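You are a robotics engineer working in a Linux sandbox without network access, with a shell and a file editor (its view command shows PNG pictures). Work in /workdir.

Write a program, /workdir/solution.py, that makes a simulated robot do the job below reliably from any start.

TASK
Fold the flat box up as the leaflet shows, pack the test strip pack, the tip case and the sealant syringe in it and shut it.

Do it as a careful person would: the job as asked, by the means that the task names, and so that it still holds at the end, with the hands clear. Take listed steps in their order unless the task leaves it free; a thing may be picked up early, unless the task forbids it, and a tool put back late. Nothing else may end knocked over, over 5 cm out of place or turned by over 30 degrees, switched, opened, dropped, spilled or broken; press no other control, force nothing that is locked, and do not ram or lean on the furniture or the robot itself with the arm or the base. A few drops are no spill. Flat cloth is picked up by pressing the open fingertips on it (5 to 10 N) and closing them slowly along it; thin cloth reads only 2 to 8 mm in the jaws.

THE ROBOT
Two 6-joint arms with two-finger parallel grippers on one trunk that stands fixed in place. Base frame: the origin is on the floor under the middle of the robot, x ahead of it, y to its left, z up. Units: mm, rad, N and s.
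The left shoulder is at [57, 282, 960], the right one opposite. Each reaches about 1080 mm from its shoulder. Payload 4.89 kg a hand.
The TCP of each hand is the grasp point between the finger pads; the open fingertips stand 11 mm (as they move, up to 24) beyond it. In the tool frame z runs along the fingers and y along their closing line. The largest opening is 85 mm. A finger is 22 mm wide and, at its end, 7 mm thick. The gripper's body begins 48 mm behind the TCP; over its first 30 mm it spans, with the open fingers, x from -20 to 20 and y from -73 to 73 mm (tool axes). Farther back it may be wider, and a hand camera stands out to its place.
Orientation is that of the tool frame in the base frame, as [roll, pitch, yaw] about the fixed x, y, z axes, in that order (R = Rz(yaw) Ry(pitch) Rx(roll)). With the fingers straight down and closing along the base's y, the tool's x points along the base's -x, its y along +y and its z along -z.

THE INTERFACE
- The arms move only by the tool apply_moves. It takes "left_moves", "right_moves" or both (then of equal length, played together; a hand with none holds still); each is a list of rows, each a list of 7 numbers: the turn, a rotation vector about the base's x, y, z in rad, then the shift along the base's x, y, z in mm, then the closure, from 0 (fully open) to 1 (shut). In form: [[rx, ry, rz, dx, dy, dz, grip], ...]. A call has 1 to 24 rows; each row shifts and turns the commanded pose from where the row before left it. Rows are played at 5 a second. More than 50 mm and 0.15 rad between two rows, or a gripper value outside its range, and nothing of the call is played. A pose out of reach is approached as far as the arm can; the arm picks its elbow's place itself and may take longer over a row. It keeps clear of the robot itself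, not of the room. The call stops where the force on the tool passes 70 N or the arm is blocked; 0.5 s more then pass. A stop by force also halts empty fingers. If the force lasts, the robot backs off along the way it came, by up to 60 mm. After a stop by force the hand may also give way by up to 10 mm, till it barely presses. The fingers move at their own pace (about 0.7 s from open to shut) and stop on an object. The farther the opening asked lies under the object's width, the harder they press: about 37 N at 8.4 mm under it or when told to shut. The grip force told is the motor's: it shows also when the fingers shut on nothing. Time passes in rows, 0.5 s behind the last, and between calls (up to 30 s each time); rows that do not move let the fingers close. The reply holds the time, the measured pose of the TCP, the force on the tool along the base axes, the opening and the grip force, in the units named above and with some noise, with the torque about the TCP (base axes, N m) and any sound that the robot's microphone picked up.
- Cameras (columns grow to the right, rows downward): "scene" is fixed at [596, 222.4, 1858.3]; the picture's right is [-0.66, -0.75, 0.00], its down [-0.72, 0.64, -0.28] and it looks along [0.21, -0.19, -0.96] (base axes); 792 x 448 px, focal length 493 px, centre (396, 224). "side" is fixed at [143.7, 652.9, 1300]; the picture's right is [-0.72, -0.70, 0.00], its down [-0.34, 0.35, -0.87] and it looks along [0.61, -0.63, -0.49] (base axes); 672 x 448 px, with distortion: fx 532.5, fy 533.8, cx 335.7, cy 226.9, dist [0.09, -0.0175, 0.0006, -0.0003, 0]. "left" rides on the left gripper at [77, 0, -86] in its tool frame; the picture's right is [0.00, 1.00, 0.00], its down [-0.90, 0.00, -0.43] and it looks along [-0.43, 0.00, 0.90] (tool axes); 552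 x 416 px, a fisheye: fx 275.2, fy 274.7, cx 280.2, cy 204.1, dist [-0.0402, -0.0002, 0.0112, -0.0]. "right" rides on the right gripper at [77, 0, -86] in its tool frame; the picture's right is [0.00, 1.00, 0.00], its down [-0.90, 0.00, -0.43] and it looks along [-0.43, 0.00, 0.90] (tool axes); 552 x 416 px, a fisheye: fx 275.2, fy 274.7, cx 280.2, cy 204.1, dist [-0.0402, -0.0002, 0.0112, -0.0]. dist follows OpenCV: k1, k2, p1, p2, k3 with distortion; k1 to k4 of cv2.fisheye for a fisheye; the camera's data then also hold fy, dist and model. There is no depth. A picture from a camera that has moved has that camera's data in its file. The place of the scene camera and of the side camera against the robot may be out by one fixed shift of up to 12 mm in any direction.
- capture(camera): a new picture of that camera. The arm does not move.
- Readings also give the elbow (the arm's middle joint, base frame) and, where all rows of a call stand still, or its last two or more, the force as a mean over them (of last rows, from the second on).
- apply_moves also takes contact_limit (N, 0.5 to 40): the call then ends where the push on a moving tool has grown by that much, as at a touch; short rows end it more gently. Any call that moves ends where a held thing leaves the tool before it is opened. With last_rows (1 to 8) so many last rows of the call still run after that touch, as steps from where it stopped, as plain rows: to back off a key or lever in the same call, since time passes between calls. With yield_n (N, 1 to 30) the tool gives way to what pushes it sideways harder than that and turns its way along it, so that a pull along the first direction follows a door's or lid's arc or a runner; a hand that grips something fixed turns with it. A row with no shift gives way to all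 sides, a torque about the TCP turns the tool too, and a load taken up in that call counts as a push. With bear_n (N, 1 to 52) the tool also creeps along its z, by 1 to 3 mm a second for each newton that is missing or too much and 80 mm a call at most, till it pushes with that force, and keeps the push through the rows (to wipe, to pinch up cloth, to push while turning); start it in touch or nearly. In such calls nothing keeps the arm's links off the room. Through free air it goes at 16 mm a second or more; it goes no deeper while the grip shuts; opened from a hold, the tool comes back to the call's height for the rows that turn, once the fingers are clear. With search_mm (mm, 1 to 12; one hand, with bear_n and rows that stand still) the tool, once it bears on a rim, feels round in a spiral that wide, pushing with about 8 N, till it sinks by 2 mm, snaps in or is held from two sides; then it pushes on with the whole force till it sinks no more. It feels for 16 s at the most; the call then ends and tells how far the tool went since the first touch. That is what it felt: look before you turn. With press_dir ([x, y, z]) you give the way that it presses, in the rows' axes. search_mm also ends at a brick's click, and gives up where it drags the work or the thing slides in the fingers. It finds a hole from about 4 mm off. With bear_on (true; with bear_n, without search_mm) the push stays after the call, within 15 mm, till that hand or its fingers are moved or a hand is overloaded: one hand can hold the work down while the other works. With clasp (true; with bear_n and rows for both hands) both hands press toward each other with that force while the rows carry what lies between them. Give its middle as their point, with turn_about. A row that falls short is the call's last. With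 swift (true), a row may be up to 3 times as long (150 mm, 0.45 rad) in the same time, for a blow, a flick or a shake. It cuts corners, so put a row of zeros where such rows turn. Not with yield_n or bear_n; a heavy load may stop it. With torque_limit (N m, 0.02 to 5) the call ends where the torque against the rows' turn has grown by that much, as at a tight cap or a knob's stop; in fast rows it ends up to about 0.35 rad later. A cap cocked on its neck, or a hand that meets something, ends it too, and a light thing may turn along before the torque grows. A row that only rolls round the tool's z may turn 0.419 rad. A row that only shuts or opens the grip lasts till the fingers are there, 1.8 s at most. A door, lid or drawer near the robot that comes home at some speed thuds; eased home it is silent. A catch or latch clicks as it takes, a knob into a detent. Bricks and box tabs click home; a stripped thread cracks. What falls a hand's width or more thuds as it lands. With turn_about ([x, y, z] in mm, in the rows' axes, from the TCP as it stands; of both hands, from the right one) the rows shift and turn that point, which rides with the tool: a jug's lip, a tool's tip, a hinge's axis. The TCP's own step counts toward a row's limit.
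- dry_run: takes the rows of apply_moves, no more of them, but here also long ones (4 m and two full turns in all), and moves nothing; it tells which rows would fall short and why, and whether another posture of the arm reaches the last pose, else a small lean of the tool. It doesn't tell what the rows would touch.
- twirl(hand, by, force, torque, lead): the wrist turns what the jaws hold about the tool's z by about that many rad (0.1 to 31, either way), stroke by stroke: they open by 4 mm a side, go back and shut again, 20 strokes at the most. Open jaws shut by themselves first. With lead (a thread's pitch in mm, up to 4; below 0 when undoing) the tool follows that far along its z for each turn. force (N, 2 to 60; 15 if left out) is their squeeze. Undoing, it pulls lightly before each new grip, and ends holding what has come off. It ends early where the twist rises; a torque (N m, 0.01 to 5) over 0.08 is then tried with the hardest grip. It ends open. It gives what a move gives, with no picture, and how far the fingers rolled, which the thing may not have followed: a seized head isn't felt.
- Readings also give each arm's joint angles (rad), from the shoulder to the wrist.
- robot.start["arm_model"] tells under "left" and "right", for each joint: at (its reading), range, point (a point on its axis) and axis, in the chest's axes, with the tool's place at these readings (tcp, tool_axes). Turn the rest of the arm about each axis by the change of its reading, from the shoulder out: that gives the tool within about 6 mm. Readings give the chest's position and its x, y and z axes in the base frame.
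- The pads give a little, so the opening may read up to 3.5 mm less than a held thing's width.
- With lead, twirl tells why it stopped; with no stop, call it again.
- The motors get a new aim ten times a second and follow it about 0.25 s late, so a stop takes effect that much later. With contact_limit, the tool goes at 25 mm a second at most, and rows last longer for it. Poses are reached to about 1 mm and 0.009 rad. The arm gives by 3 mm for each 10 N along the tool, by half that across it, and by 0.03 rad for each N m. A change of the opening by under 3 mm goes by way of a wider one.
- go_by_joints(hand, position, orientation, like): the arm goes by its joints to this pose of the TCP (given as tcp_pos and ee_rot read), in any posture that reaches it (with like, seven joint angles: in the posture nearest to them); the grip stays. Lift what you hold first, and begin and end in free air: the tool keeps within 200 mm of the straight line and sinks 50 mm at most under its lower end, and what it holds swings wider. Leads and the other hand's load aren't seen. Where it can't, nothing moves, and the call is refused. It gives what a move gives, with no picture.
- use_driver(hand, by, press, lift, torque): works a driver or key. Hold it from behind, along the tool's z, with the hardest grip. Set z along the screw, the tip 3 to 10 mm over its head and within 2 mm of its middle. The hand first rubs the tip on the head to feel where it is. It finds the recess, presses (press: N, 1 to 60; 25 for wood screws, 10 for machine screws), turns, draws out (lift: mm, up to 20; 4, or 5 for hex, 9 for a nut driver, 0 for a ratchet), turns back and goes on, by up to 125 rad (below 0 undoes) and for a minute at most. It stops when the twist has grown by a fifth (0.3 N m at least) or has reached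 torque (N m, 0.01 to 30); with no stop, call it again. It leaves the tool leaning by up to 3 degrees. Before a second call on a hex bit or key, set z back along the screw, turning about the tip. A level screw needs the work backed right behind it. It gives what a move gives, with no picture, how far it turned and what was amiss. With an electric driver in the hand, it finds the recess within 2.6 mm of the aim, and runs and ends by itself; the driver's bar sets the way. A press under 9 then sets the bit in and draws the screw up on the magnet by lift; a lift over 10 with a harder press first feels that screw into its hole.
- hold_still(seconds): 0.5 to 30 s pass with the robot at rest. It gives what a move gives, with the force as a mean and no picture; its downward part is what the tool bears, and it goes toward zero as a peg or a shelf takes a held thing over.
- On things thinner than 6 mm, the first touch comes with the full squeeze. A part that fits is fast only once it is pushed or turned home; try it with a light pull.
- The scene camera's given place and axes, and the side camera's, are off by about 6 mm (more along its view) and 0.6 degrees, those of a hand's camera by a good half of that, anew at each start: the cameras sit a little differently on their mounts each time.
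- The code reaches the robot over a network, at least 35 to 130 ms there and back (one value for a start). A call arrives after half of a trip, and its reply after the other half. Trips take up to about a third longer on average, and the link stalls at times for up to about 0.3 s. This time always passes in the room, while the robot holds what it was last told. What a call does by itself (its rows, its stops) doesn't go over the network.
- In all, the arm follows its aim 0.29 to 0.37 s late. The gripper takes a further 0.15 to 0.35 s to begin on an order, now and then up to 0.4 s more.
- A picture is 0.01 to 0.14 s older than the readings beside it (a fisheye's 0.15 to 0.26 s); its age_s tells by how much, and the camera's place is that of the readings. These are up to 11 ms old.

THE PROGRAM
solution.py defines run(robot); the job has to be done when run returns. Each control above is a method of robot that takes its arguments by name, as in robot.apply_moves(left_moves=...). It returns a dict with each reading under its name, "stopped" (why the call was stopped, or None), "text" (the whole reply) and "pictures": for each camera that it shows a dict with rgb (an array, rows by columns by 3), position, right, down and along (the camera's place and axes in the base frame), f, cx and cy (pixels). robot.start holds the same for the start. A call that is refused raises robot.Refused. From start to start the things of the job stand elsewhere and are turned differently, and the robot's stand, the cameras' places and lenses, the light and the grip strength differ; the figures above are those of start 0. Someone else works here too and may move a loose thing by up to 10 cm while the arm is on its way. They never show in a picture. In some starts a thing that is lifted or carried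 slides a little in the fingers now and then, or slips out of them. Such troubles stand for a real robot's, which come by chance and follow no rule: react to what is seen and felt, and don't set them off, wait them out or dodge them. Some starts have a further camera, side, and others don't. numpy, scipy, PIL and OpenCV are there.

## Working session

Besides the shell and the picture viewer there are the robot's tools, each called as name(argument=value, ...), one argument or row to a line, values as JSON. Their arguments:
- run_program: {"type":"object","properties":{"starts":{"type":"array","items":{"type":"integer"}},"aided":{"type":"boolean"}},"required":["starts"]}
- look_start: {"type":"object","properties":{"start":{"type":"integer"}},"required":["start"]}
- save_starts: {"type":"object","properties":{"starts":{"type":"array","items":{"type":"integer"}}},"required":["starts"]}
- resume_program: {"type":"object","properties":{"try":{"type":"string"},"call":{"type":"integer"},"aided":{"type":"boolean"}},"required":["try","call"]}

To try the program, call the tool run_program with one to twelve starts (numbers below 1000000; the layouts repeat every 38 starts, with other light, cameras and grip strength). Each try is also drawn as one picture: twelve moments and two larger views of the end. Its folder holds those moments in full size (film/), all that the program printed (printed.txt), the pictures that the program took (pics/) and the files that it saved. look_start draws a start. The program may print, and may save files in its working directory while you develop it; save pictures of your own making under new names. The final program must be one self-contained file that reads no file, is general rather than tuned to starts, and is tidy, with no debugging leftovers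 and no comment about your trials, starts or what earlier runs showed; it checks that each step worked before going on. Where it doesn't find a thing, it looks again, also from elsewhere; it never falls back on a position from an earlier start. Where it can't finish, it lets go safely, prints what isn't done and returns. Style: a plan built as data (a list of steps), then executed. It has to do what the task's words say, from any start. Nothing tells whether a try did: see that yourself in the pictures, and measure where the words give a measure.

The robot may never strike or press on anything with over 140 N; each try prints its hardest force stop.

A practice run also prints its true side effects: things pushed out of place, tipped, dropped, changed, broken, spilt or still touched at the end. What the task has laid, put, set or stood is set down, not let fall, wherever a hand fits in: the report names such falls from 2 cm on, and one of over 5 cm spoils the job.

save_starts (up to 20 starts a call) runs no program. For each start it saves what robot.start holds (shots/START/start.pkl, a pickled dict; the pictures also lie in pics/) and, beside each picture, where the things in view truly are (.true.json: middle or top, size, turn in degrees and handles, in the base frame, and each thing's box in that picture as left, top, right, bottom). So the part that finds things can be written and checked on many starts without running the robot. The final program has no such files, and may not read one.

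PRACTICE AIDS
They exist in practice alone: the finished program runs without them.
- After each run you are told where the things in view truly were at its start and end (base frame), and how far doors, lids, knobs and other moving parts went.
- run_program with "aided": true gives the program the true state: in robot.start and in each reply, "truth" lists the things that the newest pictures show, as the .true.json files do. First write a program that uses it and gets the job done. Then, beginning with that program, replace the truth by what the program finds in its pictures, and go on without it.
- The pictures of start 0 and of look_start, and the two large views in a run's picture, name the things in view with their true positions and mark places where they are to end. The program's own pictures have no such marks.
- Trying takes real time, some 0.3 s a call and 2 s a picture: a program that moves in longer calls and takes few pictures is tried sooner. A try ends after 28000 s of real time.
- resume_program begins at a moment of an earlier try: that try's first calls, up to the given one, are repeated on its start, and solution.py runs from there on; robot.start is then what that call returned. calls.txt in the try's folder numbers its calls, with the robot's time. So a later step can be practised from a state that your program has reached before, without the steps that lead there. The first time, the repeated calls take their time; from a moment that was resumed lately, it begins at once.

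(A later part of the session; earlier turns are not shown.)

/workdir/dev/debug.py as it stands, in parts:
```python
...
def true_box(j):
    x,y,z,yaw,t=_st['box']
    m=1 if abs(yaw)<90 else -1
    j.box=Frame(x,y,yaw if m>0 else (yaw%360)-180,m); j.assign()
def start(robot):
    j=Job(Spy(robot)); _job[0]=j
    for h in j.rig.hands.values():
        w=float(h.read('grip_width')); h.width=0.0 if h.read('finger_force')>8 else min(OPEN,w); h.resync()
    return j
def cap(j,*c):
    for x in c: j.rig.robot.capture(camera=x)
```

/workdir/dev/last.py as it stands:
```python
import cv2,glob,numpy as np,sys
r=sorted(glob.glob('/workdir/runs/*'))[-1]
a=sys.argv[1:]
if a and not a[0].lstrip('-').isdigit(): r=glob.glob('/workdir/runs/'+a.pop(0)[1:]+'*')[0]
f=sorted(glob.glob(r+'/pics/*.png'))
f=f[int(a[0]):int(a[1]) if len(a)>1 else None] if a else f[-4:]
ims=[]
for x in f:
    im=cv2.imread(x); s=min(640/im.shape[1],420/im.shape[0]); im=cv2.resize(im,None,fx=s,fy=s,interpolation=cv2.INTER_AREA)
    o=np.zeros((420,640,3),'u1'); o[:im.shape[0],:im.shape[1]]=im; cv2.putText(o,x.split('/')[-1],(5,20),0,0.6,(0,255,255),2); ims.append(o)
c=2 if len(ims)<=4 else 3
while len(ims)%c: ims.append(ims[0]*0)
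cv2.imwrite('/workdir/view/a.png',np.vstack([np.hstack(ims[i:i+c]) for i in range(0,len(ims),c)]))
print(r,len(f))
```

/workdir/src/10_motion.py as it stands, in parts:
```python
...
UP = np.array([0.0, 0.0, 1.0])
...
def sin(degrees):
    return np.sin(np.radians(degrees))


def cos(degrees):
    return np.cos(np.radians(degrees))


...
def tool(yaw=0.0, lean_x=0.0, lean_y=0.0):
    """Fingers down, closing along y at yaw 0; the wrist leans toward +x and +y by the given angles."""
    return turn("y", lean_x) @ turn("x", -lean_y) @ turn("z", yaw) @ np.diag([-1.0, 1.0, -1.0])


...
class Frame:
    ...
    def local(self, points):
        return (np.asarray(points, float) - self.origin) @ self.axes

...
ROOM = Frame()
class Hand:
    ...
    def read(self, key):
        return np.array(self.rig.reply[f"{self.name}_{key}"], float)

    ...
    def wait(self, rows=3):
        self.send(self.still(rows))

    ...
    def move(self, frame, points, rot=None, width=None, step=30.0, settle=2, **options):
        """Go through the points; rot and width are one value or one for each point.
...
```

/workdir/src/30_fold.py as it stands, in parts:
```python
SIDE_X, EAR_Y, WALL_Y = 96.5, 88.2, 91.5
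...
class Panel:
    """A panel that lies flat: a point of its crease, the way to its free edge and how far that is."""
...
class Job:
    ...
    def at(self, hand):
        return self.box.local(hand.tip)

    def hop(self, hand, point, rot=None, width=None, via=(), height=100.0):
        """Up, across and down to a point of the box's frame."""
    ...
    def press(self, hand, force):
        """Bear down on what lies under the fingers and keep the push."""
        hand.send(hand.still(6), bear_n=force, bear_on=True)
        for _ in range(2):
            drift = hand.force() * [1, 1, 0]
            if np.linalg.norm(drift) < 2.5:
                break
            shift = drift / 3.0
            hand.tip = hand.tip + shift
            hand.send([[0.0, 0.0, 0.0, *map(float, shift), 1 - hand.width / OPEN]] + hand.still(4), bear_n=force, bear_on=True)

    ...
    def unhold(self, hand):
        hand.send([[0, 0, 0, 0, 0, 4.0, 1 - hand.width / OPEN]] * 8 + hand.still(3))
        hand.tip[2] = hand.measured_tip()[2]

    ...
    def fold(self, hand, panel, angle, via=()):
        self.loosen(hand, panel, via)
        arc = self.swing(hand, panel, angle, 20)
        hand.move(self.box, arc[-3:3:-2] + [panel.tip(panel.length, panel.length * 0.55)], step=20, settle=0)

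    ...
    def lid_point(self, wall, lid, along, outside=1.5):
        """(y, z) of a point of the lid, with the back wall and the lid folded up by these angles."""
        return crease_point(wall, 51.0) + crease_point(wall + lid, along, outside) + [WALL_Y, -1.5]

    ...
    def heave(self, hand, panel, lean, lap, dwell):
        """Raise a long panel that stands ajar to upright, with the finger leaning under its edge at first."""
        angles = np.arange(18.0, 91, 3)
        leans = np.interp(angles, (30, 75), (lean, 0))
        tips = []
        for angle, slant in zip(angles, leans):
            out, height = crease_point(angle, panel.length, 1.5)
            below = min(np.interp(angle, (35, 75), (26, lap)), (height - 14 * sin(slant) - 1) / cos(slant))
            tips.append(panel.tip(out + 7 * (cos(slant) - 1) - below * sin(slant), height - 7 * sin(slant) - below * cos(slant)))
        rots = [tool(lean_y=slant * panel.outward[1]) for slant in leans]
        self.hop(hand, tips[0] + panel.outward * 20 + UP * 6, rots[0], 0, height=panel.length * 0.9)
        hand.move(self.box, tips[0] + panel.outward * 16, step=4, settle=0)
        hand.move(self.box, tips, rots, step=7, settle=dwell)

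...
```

View /workdir/view/a.png

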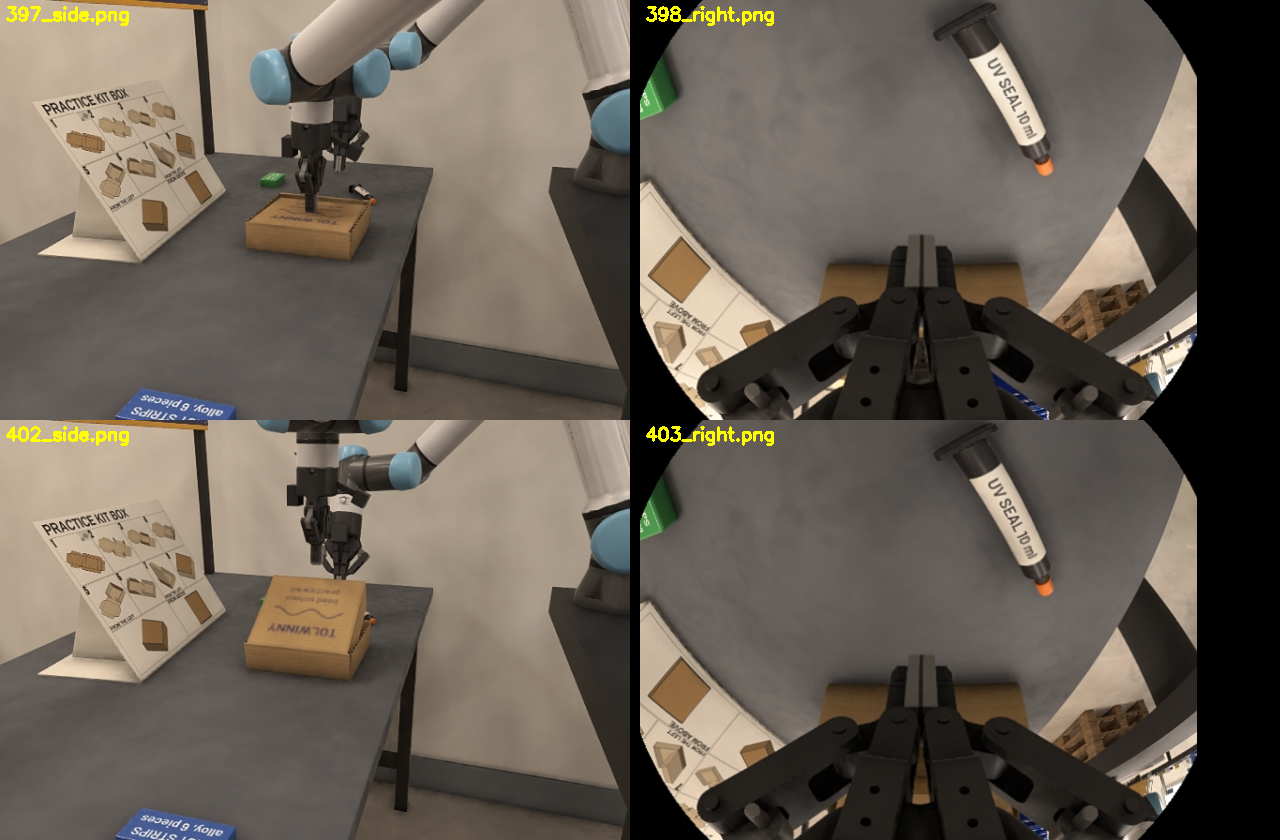

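View /workdir/view/leaf.png

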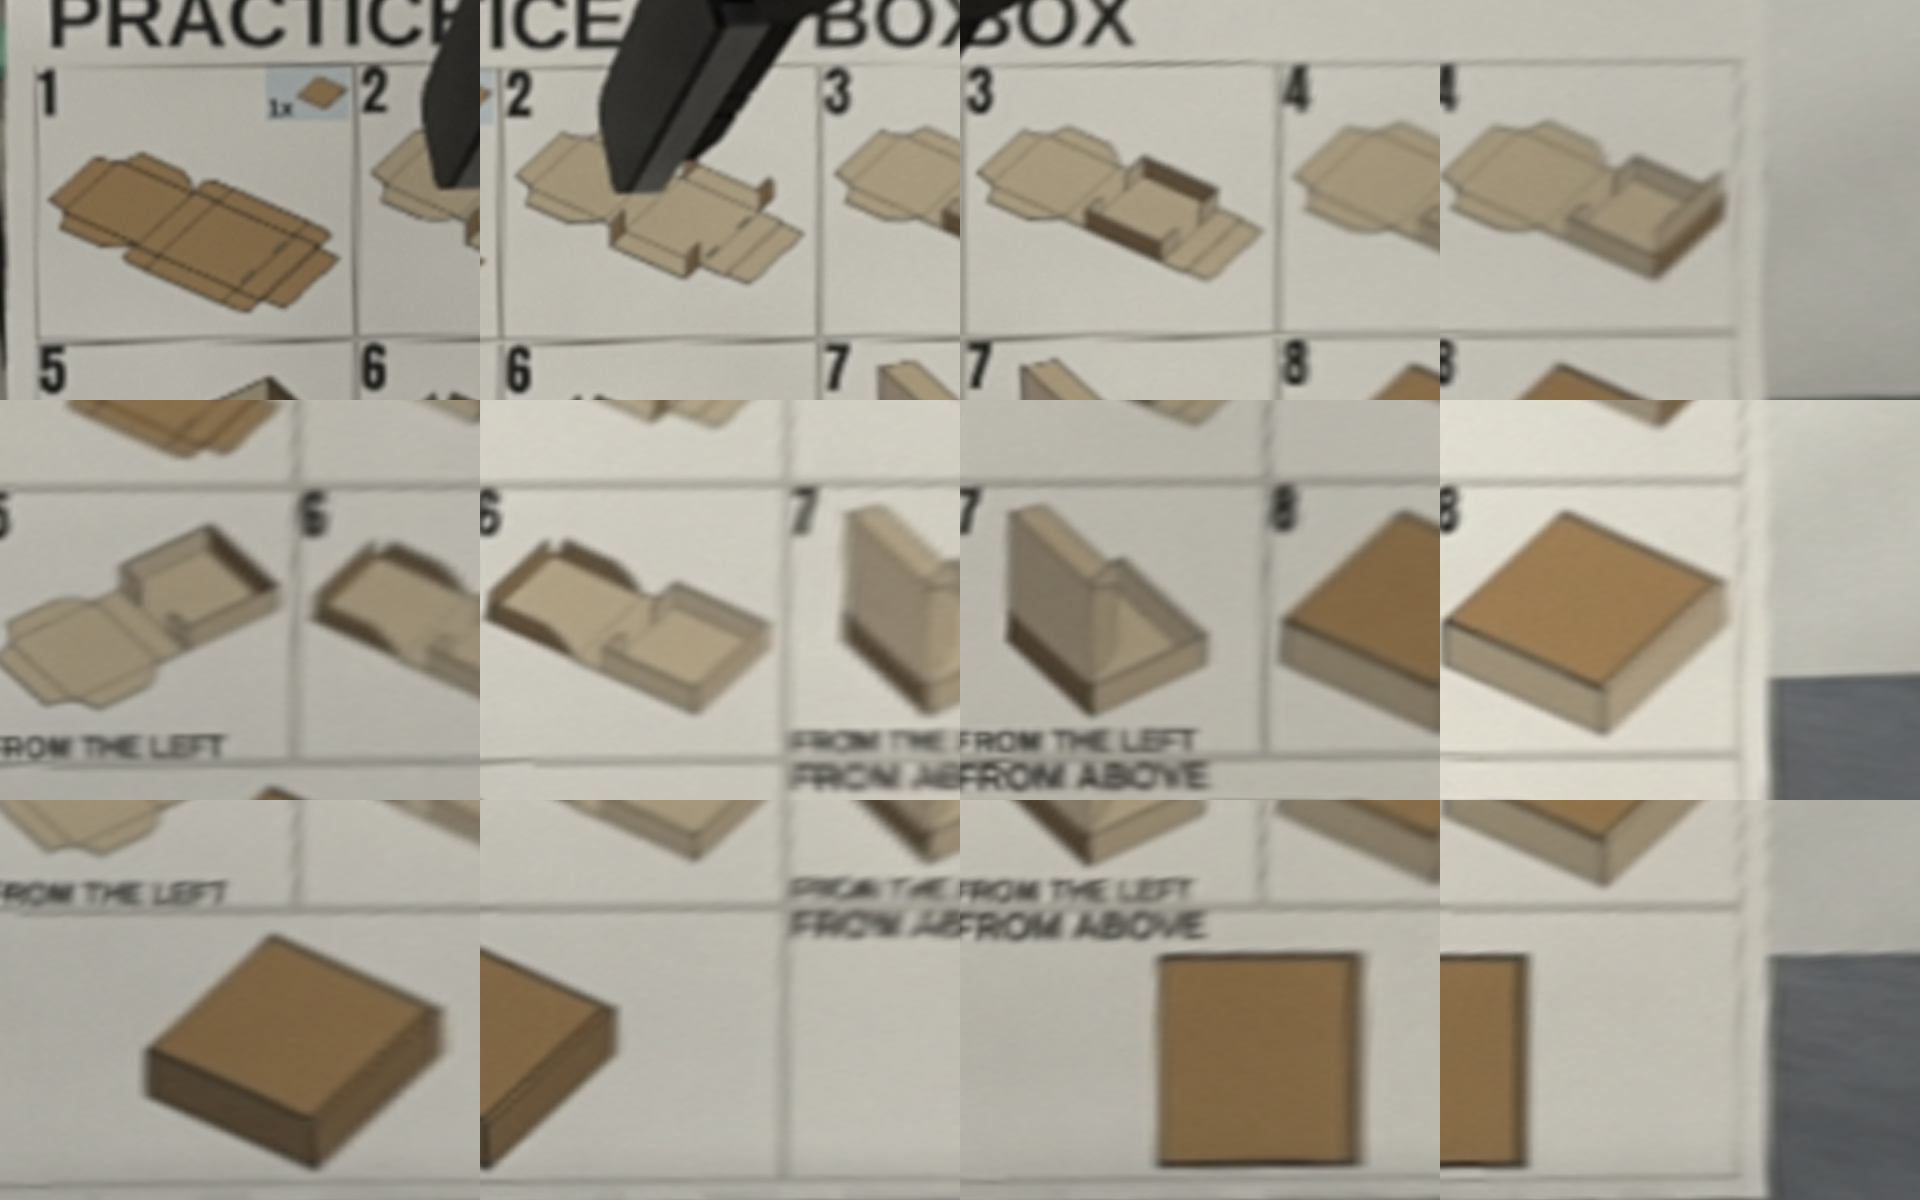

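```bash
cd /workdir
tail -42 runs/024_start2/log.txt | cut -c1-120; sed -n '/^def run/,/^_run/p' runs/024_start2/solution.py; sed -n '/^def run/,/^_run/p' runs/028_start2/solution.py; cat runs/028_start2/log.txt | cut -c1-120 | head -30
```

```text
#24 531s l -145,237,4 F 0,0,-0 w0 LW=15 
#25 532s l -145,276,4 F -0,-1,-0 w0 
#26 538s l -69,276,17 F -1,0,4 w0 LW=151 
#27 541s l -69,276,17 F -0,-1,5 w0 
#28 544s l -141,276,26 F -1,-0,-0 w0 LW=88 
#29 545s l -141,276,103 F 0,-0,1 w0 
#30 546s l -141,326,103 F 0,-0,1 w0 
#31 548s l -141,326,103 F -0,-0,0 w0 
#32 549s l -141,331,99 F 0,0,1 w0 
#33 550s l -139,330,99 F 0,0,-0 w0 
#34 553s l 150,243,99 F -0,-0,0 w0 
#35 556s l 149,239,8 F 0,0,-0 w0 IW=94 
#36 557s l 149,240,9 F -1,-0,0 w0 
#37 560s l 141,242,0 F 6,-2,0 w0 
#38 562s l 140,243,0 F 10,0,1 w0 RW=1 
#39 567s l 128,241,25 F 0,0,1 w0 RW=10 
#40 568s l 128,241,25 F 0,-0,-1 w0 
#41 570s l 148,244,3 F -1,-1,-1 w0 
#42 573s l 144,244,3 F 17,3,5 w0 RW=14 
#43 578s l 130,244,26 F 6,1,0 w0 RW=50 
#44 579s l 130,244,26 F 6,-0,0 w0 
#45 581s l 147,243,5 F 1,0,1 w0 RW=24 
#46 583s l 145,280,4 F 0,0,0 w0 
#47 588s l 71,281,17 F 2,3,4 w0 RW=148 
#48 592s l 71,281,16 F 3,2,4 w0 RW=149 
#49 594s l 143,281,27 F -0,0,0 w0 RW=86 
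#50 596s l 141,280,100 F 0,-1,0 w0 
#51 598s l 141,331,100 F 1,0,0 w0 
#52 599s l 141,331,100 F 0,-0,-0 w0 
#53 600s l 140,329,100 F -0,0,1 w0 
#54 604s l 2,373,100 F -0,-0,1 w0 
#55 607s l 2,373,9 F 1,-1,-0 w0 
#56 608s l -0,371,9 F 1,-1,-0 w0 
#57 611s l -2,364,-0 F 2,10,3 w0 
#58 612s l -2,364,-0 F -1,12,4 w0 
#59 618s l -2,354,26 F 2,13,4 w0 FL=38 
#60 619s l -2,354,26 F 3,12,6 w0 
#61 620s l -3,370,3 F 1,0,0 w0 FL=17 
#62 626s l -3,294,9 F 1,0,4 w0 FL=167 
#63 630s l -3,294,9 F 2,1,2 w0 
#64 632s l -4,364,23 F 0,1,-0 w0 FL=97 
#65 635s r -5,148,12 F -0,0,1 w85 box=(633,-90,741,0,0) 
def run(robot):
    j=start(robot); cap(j,'scene'); true_box(j)
    F,L=j.front,j.rear
    x,y,z,yaw,_=_st['pack']
    f=Frame(x,y,yaw)
    L.move(f,(0,0,100),tool(),75); L.move(f,(0,0,4),step=15); L.move(f,(0,0,4),width=34,settle=5)
    L.move(f,(0,0,60)); g=Frame(x,y+110,0); L.move(g,(0,0,60),tool()); L.move(g,(0,0,5),step=10); L.grip(70); L.move(g,(0,0,100))
    j.hold(F,0,150,45); true_box(j)
    fl=Panel((0,315.6),(0,1),43,12)
    for s in (-1,1):
        j.loosen(L,Panel((s*92,240),(s,0),43,11),via=[(s*140,330)])
        p=Panel((s*92,278),(s,0),43,11)
        L.move(j.box,p.tip(47,4))
        arc=j.swing(L,p,160,20,12)
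        L.move(j.box,arc[-3:3:-2]+[p.tip(43,25)],step=20,settle=0)
        j.hop(L,(s*140,330,100),tool(-90))
    j.fold(L,fl,170)
    j.unhold(F)
    cap(j,'side','scene')
def run(robot):
    j=start(robot); true_box(j)
    F,L=j.front,j.rear
    j.hop(F,(0,-88,24),tool(),30); F.move(j.box,(0,-88,24),width=0,settle=4); cap(j,'side')
    j.raise_back(L)
    j.heave(L,Panel((0, WALL_Y), (0, 1), 225.0, 0),20,26,15)
    for l in (0,15,30,45): L.move(j.box,j.lid_tip(l),step=8)
    cap(j,'side','right')
    F.move(j.box,(0,-88,24),width=24,settle=3); F.move(j.box,[(0,-88,62),(0,-170,70)],step=12)
    for l in (55,65,70,75,80,85,90): L.move(j.box,j.lid_tip(l),step=8)
    L.wait(24)
    cap(j,'right')
    L.move(j.box,j.lid_tip(90)+UP*20,step=3); L.move(j.box,j.lid_tip(90)+UP*130,step=10,settle=10)
    cap(j,'right')
#1 637s r -2,149,98 F 1,-1,0 w85 
#2 639s r 1,-86,98 F 0,0,1 w30 RFE=90 
#3 641s r 1,-85,22 F -0,1,-0 w30 
#4 643s r 1,-89,24 F -0,1,0 w30 
#5 644s r -1,-88,24 F 0,-0,-1 w30 
#6 646s r -1,-89,25 F -1,-1,-0 w9 box=(633,-90,742,0,0) IW=95 
#8 649s l 0,365,102 F 0,-0,-1 w0 
#9 650s l -1,315,99 F -1,0,-0 w36 box=(633,-91,742,0,0) 
#10 653s l -1,315,17 F 0,0,0 w36 
#11 654s l 0,315,18 F -1,-0,0 w36 
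#12 656s l 1,315,18 F -0,-4,1 w3 box=(633,-90,742,0,0) FL=94 LBE=88 
#13 662s l 1,232,182 F 1,1,-0 w3 box=(633,-91,744,0,1) FL=79 LID=13 
#14 667s l 0,184,211 F 1,0,-0 w3 box=(633,-91,743,0,1) FL=74 LID=12 
#15 668s l 0,184,211 F -0,1,-0 w3 
#16 671s l 1,278,130 F 0,-2,-1 w3 box=(633,-90,743,0,1) FL=87 LID=2 
#17 673s l 0,278,129 F -1,1,-1 w40 box=(633,-91,742,0,0) LID=-2 
#18 674s l 1,256,174 F 1,-1,-1 w40 
#19 675s l 2,256,203 F -0,-0,0 w40 
#20 678s l -1,323,204 F -1,1,0 w0 BW=16 
#21 680s l 0,323,50 F 1,0,-0 w0 
#22 682s l 1,319,44 F 0,0,0 w0 
#23 687s l 0,240,147 F -0,2,0 w0 FL=98 LID=7 
#24 693s l -1,118,200 F 0,1,-0 w0 LID=10 BW=79 LBE=89 
#25 697s l 0,101,201 F -1,1,0 w0 FL=97 LID=9 BW=84 
#26 699s l 1,100,189 F -0,1,1 w0 LID=8 BW=86 
#27 701s l -0,64,184 F -0,1,-0 w0 LID=15 BW=90 LBE=90 
#28 703s l 1,31,172 F 0,1,0 w0 box=(633,-91,743,0,1) LID=29 RBE=90 
#29 704s l 0,13,158 F -0,0,1 w0 box=(633,-91,742,0,0) WT=85 LID=38 
#31 cap  FW=90 LFE=90
#32 707s r -2,-88,24 F 0,1,0 w24 box=(633,-92,741,0,0) WT=84 
```

```bash
cd /workdir && cat > dev/t.py <<'E'
def run(robot):
    j=start(robot); cap(j,'scene'); true_box(j)
    F,L=j.front,j.rear
    fl=Panel((0,315.6),(0,1),43,12)
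    j.fold(L,fl,92)
    j.unhold(F)
    j.hop(F,(0,-30,8),tool(),0); F.move(j.box,(0,-30,2.5),step=3); j.press(F,25)
    # pinch flap
    j.hop(L,(0,315.6+17,18),tool(lean_y=-4),56.)
    L.move(j.box,(0,315.6-14,18),step=6,settle=0)
    L.move(j.box,[(0,y,18) for y in np.linspace(315.6-14,314.5,8)],width=np.linspace(56,10,8),settle=1)
    def flap(angle):
        slant = 4 + 0.72 * angle
        return (0.0, *j.lid_point(angle, 0, 174.0, 0) + 16 * np.array([-sin(slant), cos(slant)]))
    L.move(j.box, flap(0), width=0, settle=4)
    angles = np.arange(2.0, 63, 2)
    L.move(j.box, [flap(a) for a in angles], [tool(lean_y=-4 - 0.72 * a) for a in angles], step=10, settle=18)
    cap(j,'side')
    L.move(j.box, [flap(a) for a in (50, 40, 30)], [tool(lean_y=-4 - 0.8 * a) for a in (50, 40, 30)], step=15)
    L.move(j.box, flap(30), width=60.0, settle=3)
    L.move(ROOM, ROOM.local(L.tip - L.rot[:, 2] * 50), step=15, settle=0)
    j.unhold(F)
    cap(j,'side'); true_box(j)
    j.hop(F,(0,-95,66),tool(90,0,-30),0,height=80); F.move(j.box,(0,-95,54),step=3); j.press(F,15)
    j.heave(L,Panel((0, WALL_Y), (0, 1), 225.0, 0),20,26,0)
    def tip(w,l,u):
        y,z=j.lid_point(w,l,u); return np.array([0,y+7,z])
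    for w,l,u in ((90,15,146),(90,30,146),(90,42,130),(90,52,100)): L.move(j.box,tip(w,l,u),tool(lean_y=10),step=8)
    def span(gap,width=85.,back=0):
        for u in np.arange(60,110,0.25):
            p=j.lid_point(90,90-gap,u)
            d=np.array([94.+back,42])-p
            if np.linalg.norm(d)>=92: break
        d/=np.linalg.norm(d)
        return (0,*(p+d*(7+width/2))),tool(lean_y=np.degrees(np.arcsin(-d[1])))
    L.move(j.box,*span(36,0,10),step=8)
    for w in (20,40,60,85): L.move(j.box,*span(36,w,10),width=w,step=4,settle=1)
    L.move(j.box,*span(36),step=3)
    cap(j,'side')
    F.move(j.box,[(0,-99,64),(0,-150,80),(0,-150,135)],step=12)
    L.move(j.box,*span(20),step=4)
    def corner(gap,beta,d=25):
        h=j.lid_point(90,90-gap,173.1,0)
        c=h+d*np.array([-cos(beta),-sin(beta)])+1.5*np.array([-sin(beta),cos(beta)])
        return (0,*(c-11*np.array([cos(30),sin(30)])))
    F.move(j.box,[corner(20,b,28) for b in (-30,0,20,35,50,65,80,90)],step=6)
    cap(j,'side','right')
    for g in (17,14,11,9):
        F.move(j.box,corner(g,90,min(25,3*g-14)),step=4,settle=0)
        L.move(j.box,*span(g),step=4,settle=0)
    F.move(j.box,(0,-200,90),step=12)
    cap(j,'right')
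    L.move(j.box,*span(0),step=4); L.move(j.box,*span(-2),step=4)
    L.wait(24)
    cap(j,'side','right')
    L.move(j.box,j.at(L)+[0,6,20],step=3); L.move(j.box,j.at(L)+UP*110,step=10,settle=10)
    L.wait(24)
    cap(j,'side','right')
E
dev/mk dev/debug.py dev/t.py
```

```text
(no output)
```

resume_program(
  try="024_start2",
  call=261,
  aided=true,
)

```text
start 2: the program ran to its end; ended at 782 s after 88 calls; force stops 0; side effects: none; picture: runs/031_start2/film.png
truly, at the start (base frame, mm): flat box middle [725.0, -113.0, 741.0], turned 4.0 degrees; test strip pack middle [622.0, 310.0, 749.0], turned -64.0 degrees; flat box inside top [725.0, -112.0, 743.0], turned 4.0 degrees; tip case middle [834.0, -412.0, 750.0], turned 90.0 degrees; sealant syringe middle [583.0, -355.0, 750.0], turned -145.0 degrees; flat box left front ear middle [612.0, -239.0, 741.0], turned to -0.0 degrees (shut 90.0, open 0.0); flat box inner wall middle [738.0, -287.0, 741.0], turned to -0.0 degrees (shut 90.0, open 0.0); flat box left lid wing middle [597.0, 110.0, 741.0], turned to 0.0 degrees (shut 90.0, open 0.0); flat box wall top middle [736.0, -259.0, 741.0], turned to -0.0 degrees (shut 90.0, open 0.0); flat box front wall middle [734.0, -230.0, 741.0], turned to -0.0 degrees (shut 90.0, open 0.0); flat box left back ear middle [595.0, -6.0, 741.0], turned to 0.0 degrees (shut 90.0, open 0.0); flat box lid middle [709.0, 115.0, 741.0], turned to 0.0 degrees (shut 90.0, open 0.0); flat box lid flap middle [701.0, 223.0, 741.0], turned to 0.0 degrees (shut 90.0, open 0.0); flat box left side middle [604.0, -122.0, 741.0], turned to 0.0 degrees (shut 90.0, open 0.0); flat box back wall middle [717.0, 4.0, 741.0], turned to -0.0 degrees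 (shut 90.0, open 0.0); flat box right front ear middle [856.0, -222.0, 741.0], turned to -0.0 degrees (shut 90.0, open 0.0)
truly, at the end (base frame, mm): flat box middle [633.0, -88.0, 741.0], turned 0.0 degrees; test strip pack middle [615.0, 441.0, 749.0], turned 0.0 degrees; flat box inside top [633.0, -86.0, 743.0], turned 0.0 degrees; tip case middle [834.0, -412.0, 750.0], turned 90.0 degrees; sealant syringe middle [583.0, -355.0, 750.0], turned -145.0 degrees; flat box wall top middle [634.0, -176.0, 793.0], turned to 85.4 degrees (shut 90.0, open 0.0); flat box front wall middle [634.0, -180.0, 767.0], turned to 89.4 degrees (shut 90.0, open 0.0); flat box inner wall middle [634.0, -173.0, 768.0], turned to 93.8 degrees (shut 90.0, open 0.0); flat box right front ear middle [702.0, -176.0, 768.0], turned to 89.6 degrees (shut 90.0, open 0.0); flat box left back ear middle [564.0, 1.0, 768.0], turned to 88.5 degrees (shut 90.0, open 0.0); flat box right back ear middle [701.0, 1.0, 768.0], turned to 88.7 degrees (shut 90.0, open 0.0); flat box back wall middle [632.0, 29.0, 746.0], turned to 9.8 degrees (shut 90.0, open 0.0); flat box left side middle [536.0, -89.0, 767.0], turned to 88.9 degrees (shut 90.0, open 0.0); flat box right side middle [730.0, -87.0, 767.0], turned to 88.9 degrees (shut 90.0, open 0.0); flat box lid middle [632.0, 140.0, 760.0], turned to -3.5 degrees (shut 90.0, open 0.0); flat box left lid wing middle [539.0, 141.0, 780.0], turned to 87.5 degrees (shut 90.0, open 0.0)
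truly, parts that move: flat box left front ear turns from 90 (shut) to 0 (open) degrees: -0 at the start, -0 to -0 on the way, -0 at the end; flat box inner wall turns from 90 (shut) to 0 (open) degrees: -0 at the start, -0 to 93.8 on the way, 93.8 at the end; flat box left lid wing turns from 90 (shut) to 0 (open) degrees: 0 at the start, 0 to 151.4 on the way, 87.5 at the end; flat box wall top turns from 90 (shut) to 0 (open) degrees: -0 at the start, -0 to 85.8 on the way, 85.4 at the end; flat box front wall turns from 90 (shut) to 0 (open) degrees: -0 at the start, -0 to 90.5 on the way, 89.4 at the end; flat box left back ear turns from 90 (shut) to 0 (open) degrees: 0 at the start, 0 to 88.8 on the way, 88.5 at the end; flat box lid turns from 90 (shut) to 0 (open) degrees: 0 at the start, -4.6 to 9.5 on the way, -3.5 at the end; flat box lid flap turns from 90 (shut) to 0 (open) degrees: 0 at the start, 0 to 98.1 on the way, 50.5 at the end
```

```bash
cd /workdir && dev/lg 100 | grep -E "=|runs|stop|short|click" | cut -c1-150; python3 dev/last.py -9
```

```text
/workdir/runs/031_start2 15:35
#8 620s l -2,354,26 F 2,13,6 w0 FL=38 
#10 622s l -3,369,4 F -1,3,2 w0 FL=13 
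#11 628s l -3,324,29 F 2,3,0 w0 FL=98 
#13 632s l -4,363,21 F 1,0,-0 w0 FL=55 
#14 635s r -5,149,11 F -0,-0,0 w84 box=(633,-90,741,0,0) 
#16 638s r -3,-31,99 F 0,-0,-0 w0 FW=89 RFE=90 
#27 658s l 1,302,20 F -1,2,1 w56 FL=71 
#28 661s l 1,315,19 F -2,1,0 w10 FL=86 
#29 662s l 1,314,18 F -0,-6,1 w3 FL=92 
#30 668s l 0,232,180 F 1,-6,-7 w3 box=(633,-89,741,1,0) FL=77 LID=10 
#31 674s l -0,185,210 F 2,-3,-6 w3 FL=73 LID=9 BW=55 
#34 678s l 1,278,128 F 2,-4,-3 w3 box=(634,-89,741,0,0) FL=86 LID=2 
#35 679s l 0,280,129 F 1,0,-0 w60 FL=56 LID=-1 
#36 681s l -1,256,173 F -0,-1,0 w60 LBE=88 BW=20 
#37 684s r -3,-31,23 F 0,-1,0 w0 box=(633,-90,741,0,0) 
#43 694s r -1,-91,52 F -1,-4,14 w0 box=(633,-89,741,0,0) WT=85 FW=90 RFE=91 
#44 696s r -1,-92,52 F -1,-2,17 w0 box=(633,-88,741,0,0) RFE=90 
#47 702s l 1,323,48 F 1,-1,-0 w0 FL=51 LID=-5 
#48 704s l -0,324,50 F 0,1,-0 w0 FL=50 LID=-4 
#50 710s l -1,242,147 F 0,0,0 w0 BW=10 
#73 753s r 0,-85,56 F -0,0,12 w0 FW=89 
/workdir/runs/031_start2 9
```

```bash
cd /workdir && python3 - <<'E'
s=open('dev/t.py').read()
a=s.index("    fl=Panel"); b=s.index("    cap(j,'side'); true_box(j)")
open('dev/t_raise.txt','w').write(s)
s=s[:a]+s[b:]
open('dev/t.py','w').write(s)
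s=open('src/30_fold.py').read()
s=s.replace("np.arange(18.0, 91, 3)","np.arange(9.0, 91, 3)").replace("tips[0] + panel.outward * 20 + UP * 6","tips[0] + panel.outward * 36").replace("        hand.move(self.box, tips[0] + panel.outward * 16, step=4, settle=0)\n","")
s=s.replace("bear_n=force, bear_on=True)","bear_n=force, bear_on=True, press_dir=[0, 0, -1])")
open('src/30_fold.py','w').write(s)
E
dev/mk dev/debug.py dev/t.py
```

```text
(no output)
```

resume_program(
  try="031_start2",
  call=299,
  aided=true,
)

```text
start 2: the program ran to its end; ended at 785 s after 53 calls; force stops 0; side effects: none; picture: runs/032_start2/film.png
truly, at the start (base frame, mm): flat box middle [725.0, -113.0, 741.0], turned 4.0 degrees; test strip pack middle [622.0, 310.0, 749.0], turned -64.0 degrees; flat box inside top [725.0, -112.0, 743.0], turned 4.0 degrees; tip case middle [834.0, -412.0, 750.0], turned 90.0 degrees; sealant syringe middle [583.0, -355.0, 750.0], turned -145.0 degrees; flat box left front ear middle [612.0, -239.0, 741.0], turned to -0.0 degrees (shut 90.0, open 0.0); flat box inner wall middle [738.0, -287.0, 741.0], turned to -0.0 degrees (shut 90.0, open 0.0); flat box left lid wing middle [597.0, 110.0, 741.0], turned to 0.0 degrees (shut 90.0, open 0.0); flat box wall top middle [736.0, -259.0, 741.0], turned to -0.0 degrees (shut 90.0, open 0.0); flat box front wall middle [734.0, -230.0, 741.0], turned to -0.0 degrees (shut 90.0, open 0.0); flat box left back ear middle [595.0, -6.0, 741.0], turned to 0.0 degrees (shut 90.0, open 0.0); flat box lid middle [709.0, 115.0, 741.0], turned to 0.0 degrees (shut 90.0, open 0.0); flat box lid flap middle [701.0, 223.0, 741.0], turned to 0.0 degrees (shut 90.0, open 0.0); flat box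 left side middle [604.0, -122.0, 741.0], turned to 0.0 degrees (shut 90.0, open 0.0); flat box back wall middle [717.0, 4.0, 741.0], turned to -0.0 degrees (shut 90.0, open 0.0); flat box right front ear middle [856.0, -222.0, 741.0], turned to -0.0 degrees (shut 90.0, open 0.0)
truly, at the end (base frame, mm): flat box middle [633.0, -86.0, 741.0], turned 0.0 degrees; test strip pack middle [615.0, 441.0, 749.0], turned 0.0 degrees; tip case middle [834.0, -412.0, 750.0], turned 90.0 degrees; sealant syringe middle [583.0, -355.0, 750.0], turned -145.0 degrees; flat box lid middle [633.0, -76.0, 813.0], turned to 79.8 degrees (shut 90.0, open 0.0); flat box wall top middle [633.0, -175.0, 793.0], turned to 85.3 degrees (shut 90.0, open 0.0); flat box lid flap middle [633.0, -165.0, 814.0], turned to 89.0 degrees (shut 90.0, open 0.0); flat box front wall middle [633.0, -178.0, 767.0], turned to 89.4 degrees (shut 90.0, open 0.0); flat box back wall middle [633.0, 7.0, 767.0], turned to 86.3 degrees (shut 90.0, open 0.0); flat box left lid wing middle [540.0, -84.0, 795.0], turned to 87.4 degrees (shut 90.0, open 0.0); flat box right lid wing middle [726.0, -84.0, 795.0], turned to 87.4 degrees (shut 90.0, open 0.0); flat box left side middle [536.0, -86.0, 767.0], turned to 88.9 degrees (shut 90.0, open 0.0); flat box right side middle [730.0, -87.0, 767.0], turned to 88.9 degrees (shut 90.0, open 0.0); leaflet middle [992.0, -88.0, 873.0], turned -84.0 degrees
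truly, parts that move: flat box left front ear turns from 90 (shut) to 0 (open) degrees: -0 at the start, -0 to -0 on the way, -0 at the end; flat box inner wall turns from 90 (shut) to 0 (open) degrees: -0 at the start, -0 to 93.9 on the way, 93.9 at the end; flat box left lid wing turns from 90 (shut) to 0 (open) degrees: 0 at the start, 0 to 87.6 on the way, 87.4 at the end; flat box wall top turns from 90 (shut) to 0 (open) degrees: -0 at the start, -0 to 85.7 on the way, 85.3 at the end; flat box front wall turns from 90 (shut) to 0 (open) degrees: -0 at the start, -0 to 89.5 on the way, 89.4 at the end; flat box left back ear turns from 90 (shut) to 0 (open) degrees: 0 at the start, 0 to 90 on the way, 89.3 at the end; flat box lid turns from 90 (shut) to 0 (open) degrees: 0 at the start, -1.1 to 79.9 on the way, 79.8 at the end; flat box lid flap turns from 90 (shut) to 0 (open) degrees: 0 at the start, 0 to 98.9 on the way, 89 at the end
```

```bash
cd /workdir && dev/lg 100 | grep -E "=|runs|stop|short|click" | cut -c1-150; python3 dev/last.py -9
```

```text
/workdir/runs/032_start2 15:38
#3 686s r 1,-30,80 F 1,-1,0 w0 LW=88 
#13 706s l 0,346,8 F -1,-0,0 w0 box=(633,-89,741,0,0) 
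#15 712s l -0,274,107 F 1,0,0 w0 box=(633,-92,741,0,0) WT=85 FL=60 RFE=91 LID=5 BW=39 
#16 718s l -1,170,191 F 0,1,1 w0 FL=56 LID=10 BW=65 
#17 721s l 0,102,202 F 1,0,0 w0 FL=55 LID=9 BW=84 
#18 723s l -1,64,195 F -1,1,0 w0 LID=13 BW=90 LBE=90 
#19 726s l -0,28,181 F -0,0,0 w0 LID=28 
#20 728s l -1,14,152 F 1,-0,1 w0 LID=39 
#21 730s l -0,22,116 F 0,0,2 w0 LID=48 RBE=90 
#22 732s l -1,38,96 F 0,1,2 w0 LID=51 RW=87 
#23 734s l -1,47,90 F -0,-0,2 w21 LID=50 RW=86 
#25 737s l -0,62,76 F -0,-0,3 w61 LID=51 RW=87 
#26 738s l -1,72,69 F -0,1,2 w85 LID=50 
#27 740s l -0,64,70 F 1,2,1 w85 LID=52 
#30 746s l 1,58,62 F -1,1,2 w85 box=(633,-98,741,0,0) LID=66 
#31 752s r -2,-84,67 F -1,-4,1 w0 box=(633,-85,741,0,0) FL=99 LID=75 BW=89 RFE=90 
#33 cap  FW=89
#34 753s r -2,-87,63 F 0,-2,0 w0 FL=95 LID=76 BW=90 
#35 754s l -0,58,60 F 0,4,-0 w85 box=(633,-85,742,0,0) 
#36 755s r -2,-89,54 F 0,-3,2 w0 box=(633,-86,742,0,0) FL=93 FW=90 
#37 756s l 0,56,58 F -1,4,1 w85 box=(633,-85,742,0,0) FL=94 
#38 757s r -1,-90,52 F -0,1,2 w0 box=(633,-86,741,0,0) FW=89 
#39 758s l 1,55,59 F -2,4,8 w86 LID=75 
#41 760s l 1,54,60 F 0,4,13 w86 box=(633,-87,741,0,0) leaflet=(992,-88,873,-84,0) 
#44 765s l 1,50,63 F -2,-1,29 w85 LID=80 BW=86 RBE=89 LBE=89 LW=87 FL=89 
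#49 775s l 0,59,68 F 1,1,3 w87 box=(633,-86,741,0,0) 
/workdir/runs/032_start2 9
```

View /workdir/view/a.png

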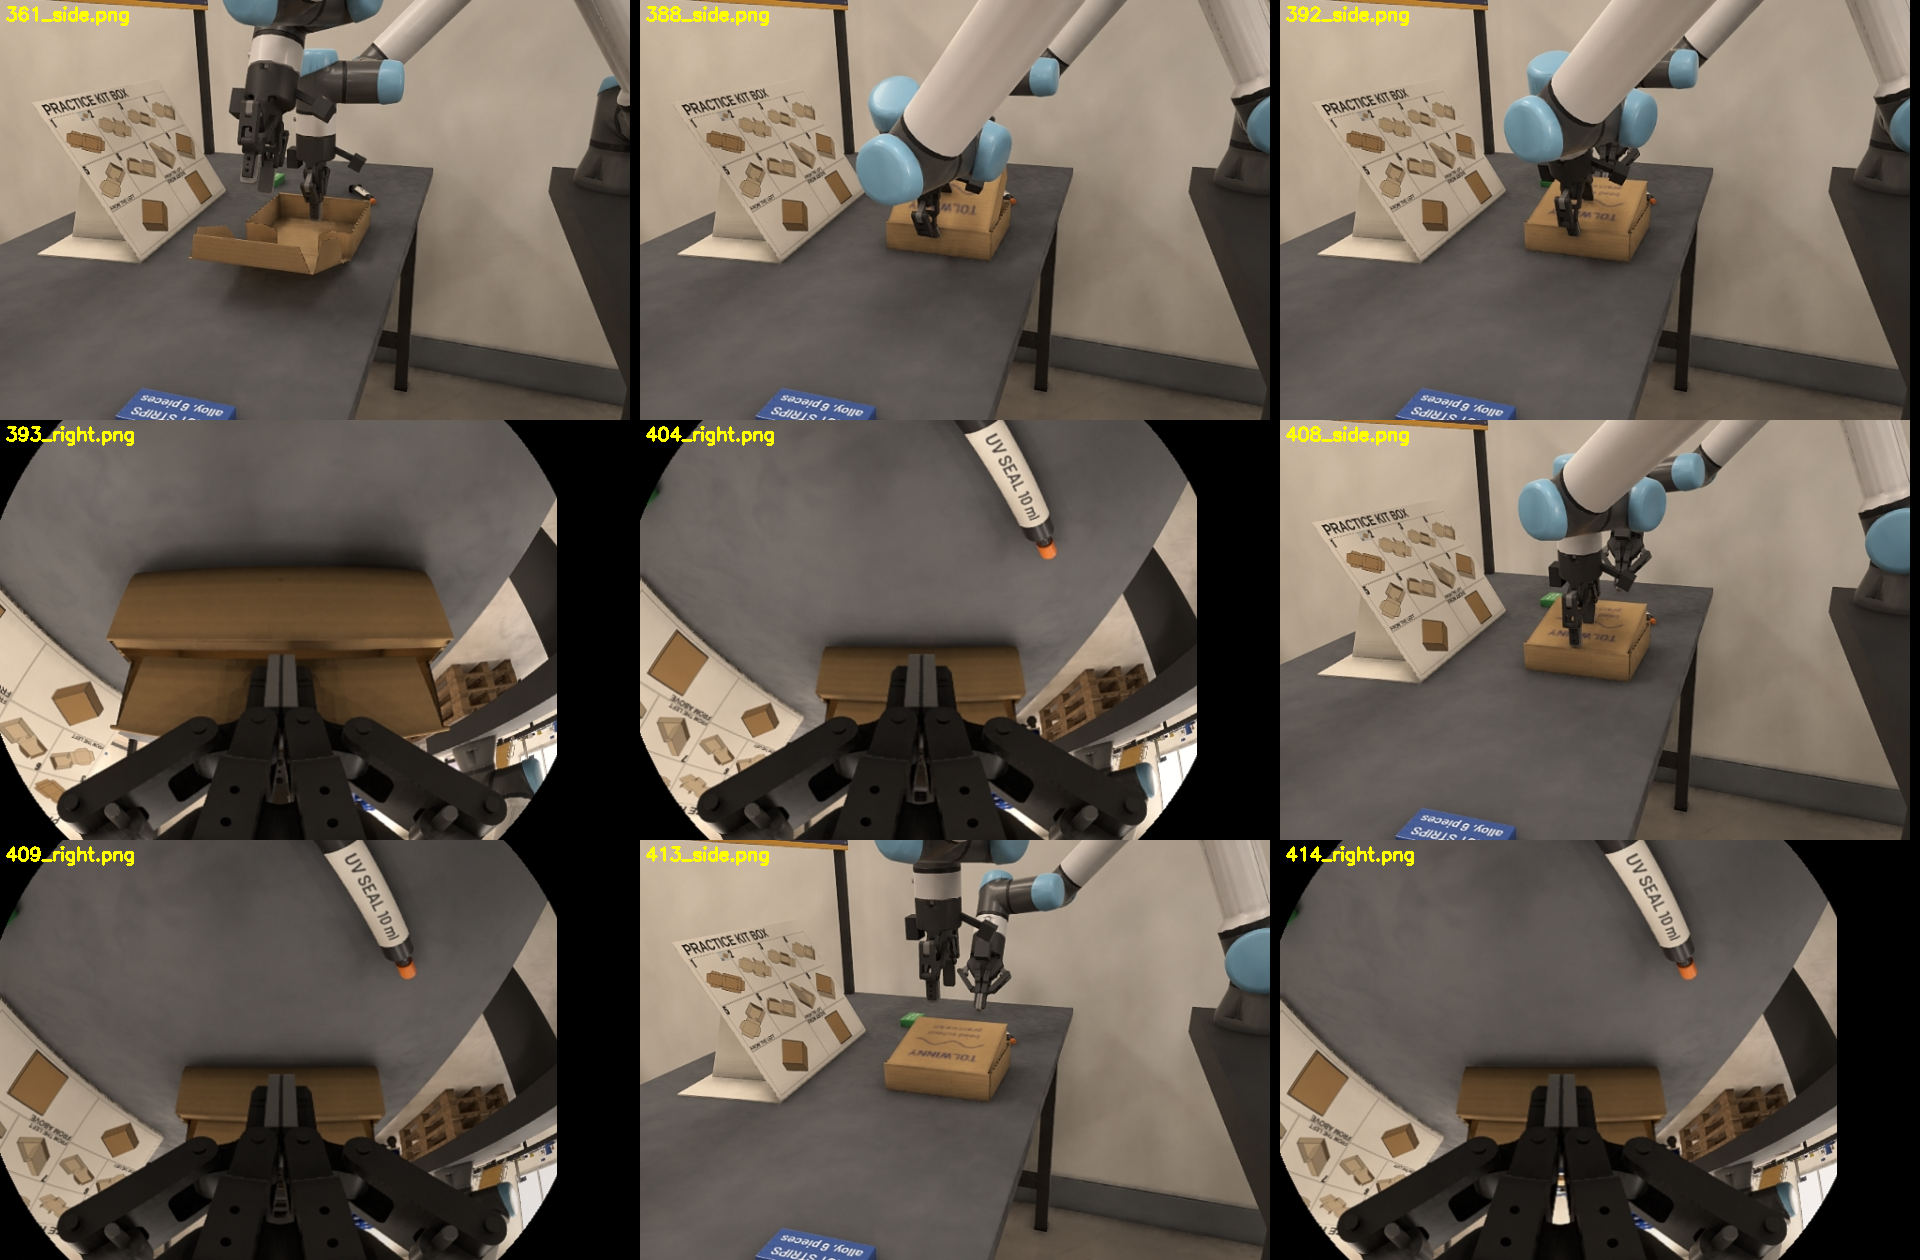

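```bash
cd /workdir && dev/lg 100 | sed -n '5,18p;28,56p' | cut -c1-110
```

```text
#6 692s r 1,-95,66 F -0,-0,1 w0 
#7 693s r 0,-94,66 F 0,0,0 w0 
#8 695s r -2,-96,54 F -0,-0,-0 w0 
#9 697s r -1,-96,50 F -4,-0,14 w0 
#10 699s r -1,-96,50 F 1,-2,14 w0 
#11 700s l 2,257,203 F 0,0,-0 w60 
#12 702s l -0,348,203 F 0,0,-1 w0 
#13 706s l 0,346,8 F -1,-0,0 w0 box=(633,-89,741,0,0) 
#14 707s l 0,348,9 F 0,-0,0 w0 
#15 712s l -0,274,107 F 1,0,0 w0 box=(633,-92,741,0,0) WT=85 FL=60 RFE=91 LID=5 BW=39 
#16 718s l -1,170,191 F 0,1,1 w0 FL=56 LID=10 BW=65 
#17 721s l 0,102,202 F 1,0,0 w0 FL=55 LID=9 BW=84 
#18 723s l -1,64,195 F -1,1,0 w0 LID=13 BW=90 LBE=90 
#19 726s l -0,28,181 F -0,0,0 w0 LID=28 
#30 746s l 1,58,62 F -1,1,2 w85 box=(633,-98,741,0,0) LID=66 
#31 752s r -2,-84,67 F -1,-4,1 w0 box=(633,-85,741,0,0) FL=99 LID=75 BW=89 RFE=90 
#33 cap  FW=89
#34 753s r -2,-87,63 F 0,-2,0 w0 FL=95 LID=76 BW=90 
#35 754s l -0,58,60 F 0,4,-0 w85 box=(633,-85,742,0,0) 
#36 755s r -2,-89,54 F 0,-3,2 w0 box=(633,-86,742,0,0) FL=93 FW=90 
#37 756s l 0,56,58 F -1,4,1 w85 box=(633,-85,742,0,0) FL=94 
#38 757s r -1,-90,52 F -0,1,2 w0 box=(633,-86,741,0,0) FW=89 
#39 758s l 1,55,59 F -2,4,8 w86 LID=75 
#40 759s r -2,-92,51 F 0,0,0 w0 
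#41 760s l 1,54,60 F 0,4,13 w86 box=(633,-87,741,0,0) leaflet=(992,-88,873,-84,0) 
#42 763s r -3,-204,80 F -0,0,0 w0 
#44 765s l 1,50,63 F -2,-1,29 w85 LID=80 BW=86 RBE=89 LBE=89 LW=87 FL=89 
#45 766s l 1,48,63 F -1,-4,32 w85 
#46 772s l 1,48,63 F -1,-6,32 w84 
#49 775s l 0,59,68 F 1,1,3 w87 box=(633,-86,741,0,0) 
#50 780s l -1,60,178 F 0,-0,-1 w86 
#51 785s l -1,60,178 F -0,-0,-0 w86 
```

```bash
cd /workdir && cat > dev/t.py <<'E'
def run(robot):
    j=start(robot); cap(j,'scene'); true_box(j)
    F,L=j.front,j.rear
    def span(gap,width=85.,back=0):
        for u in np.arange(40,110,0.25):
            p=j.lid_point(90,90-gap,u)
            d=np.array([92.+back,30])-p
            if np.linalg.norm(d)>=92: break
        d/=np.linalg.norm(d)
        return (0,*(p+d*(7+width/2))),tool(lean_y=np.degrees(np.arcsin(-d[1])))
    L.move(j.box,*span(32,0,10),step=8)
    for w in (20,40,60,85): L.move(j.box,*span(32,w,10),width=w,step=4,settle=1)
    L.move(j.box,*span(32),step=3)
    cap(j,'side')
    F.move(j.box,[(0,-99,60),(0,-150,70),(0,-160,145)],step=12)
    L.move(j.box,*span(22),step=4)
    def corner(y,z): return (0,y-11*cos(30),z-11*sin(30))
    def sweep(gap,beta,d=30):
        h=j.lid_point(90,90-gap,173.1,0)
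        return corner(*h+d*np.array([-cos(beta),-sin(beta)])+1.5*np.array([-sin(beta),cos(beta)]))
    for b in (-30,0,20,35,50,65): F.move(j.box,sweep(24,b),step=6,settle=0)
    F.move(j.box,corner(-75,92),step=6)
    cap(j,'side','right')
    for g,y,z in ((19,-75,83),(16,-75,74),(13,-76,66),(9,-79,66)):
        F.move(j.box,corner(y,z),step=4,settle=0)
        L.move(j.box,*span(g),step=4,settle=0)
    F.move(j.box,[corner(-105,68),corner(-105,115),corner(-45,115)],step=12)
    cap(j,'right')
    F.move(j.box,corner(-45,66),step=5)
    j.press(F,12)
    L.move(j.box,j.at(L)+[0,8,5],step=3); L.move(j.box,j.at(L)+[0,40,110],step=10)
    F.wait(24)
    cap(j,'side','right')
    j.unhold(F); F.move(j.box,(0,-150,170))
    L.wait(24)
    j.rig.robot.hold_still(seconds=30)
    cap(j,'side','right')
E
dev/mk dev/debug.py dev/t.py
```

```text
(no output)
```

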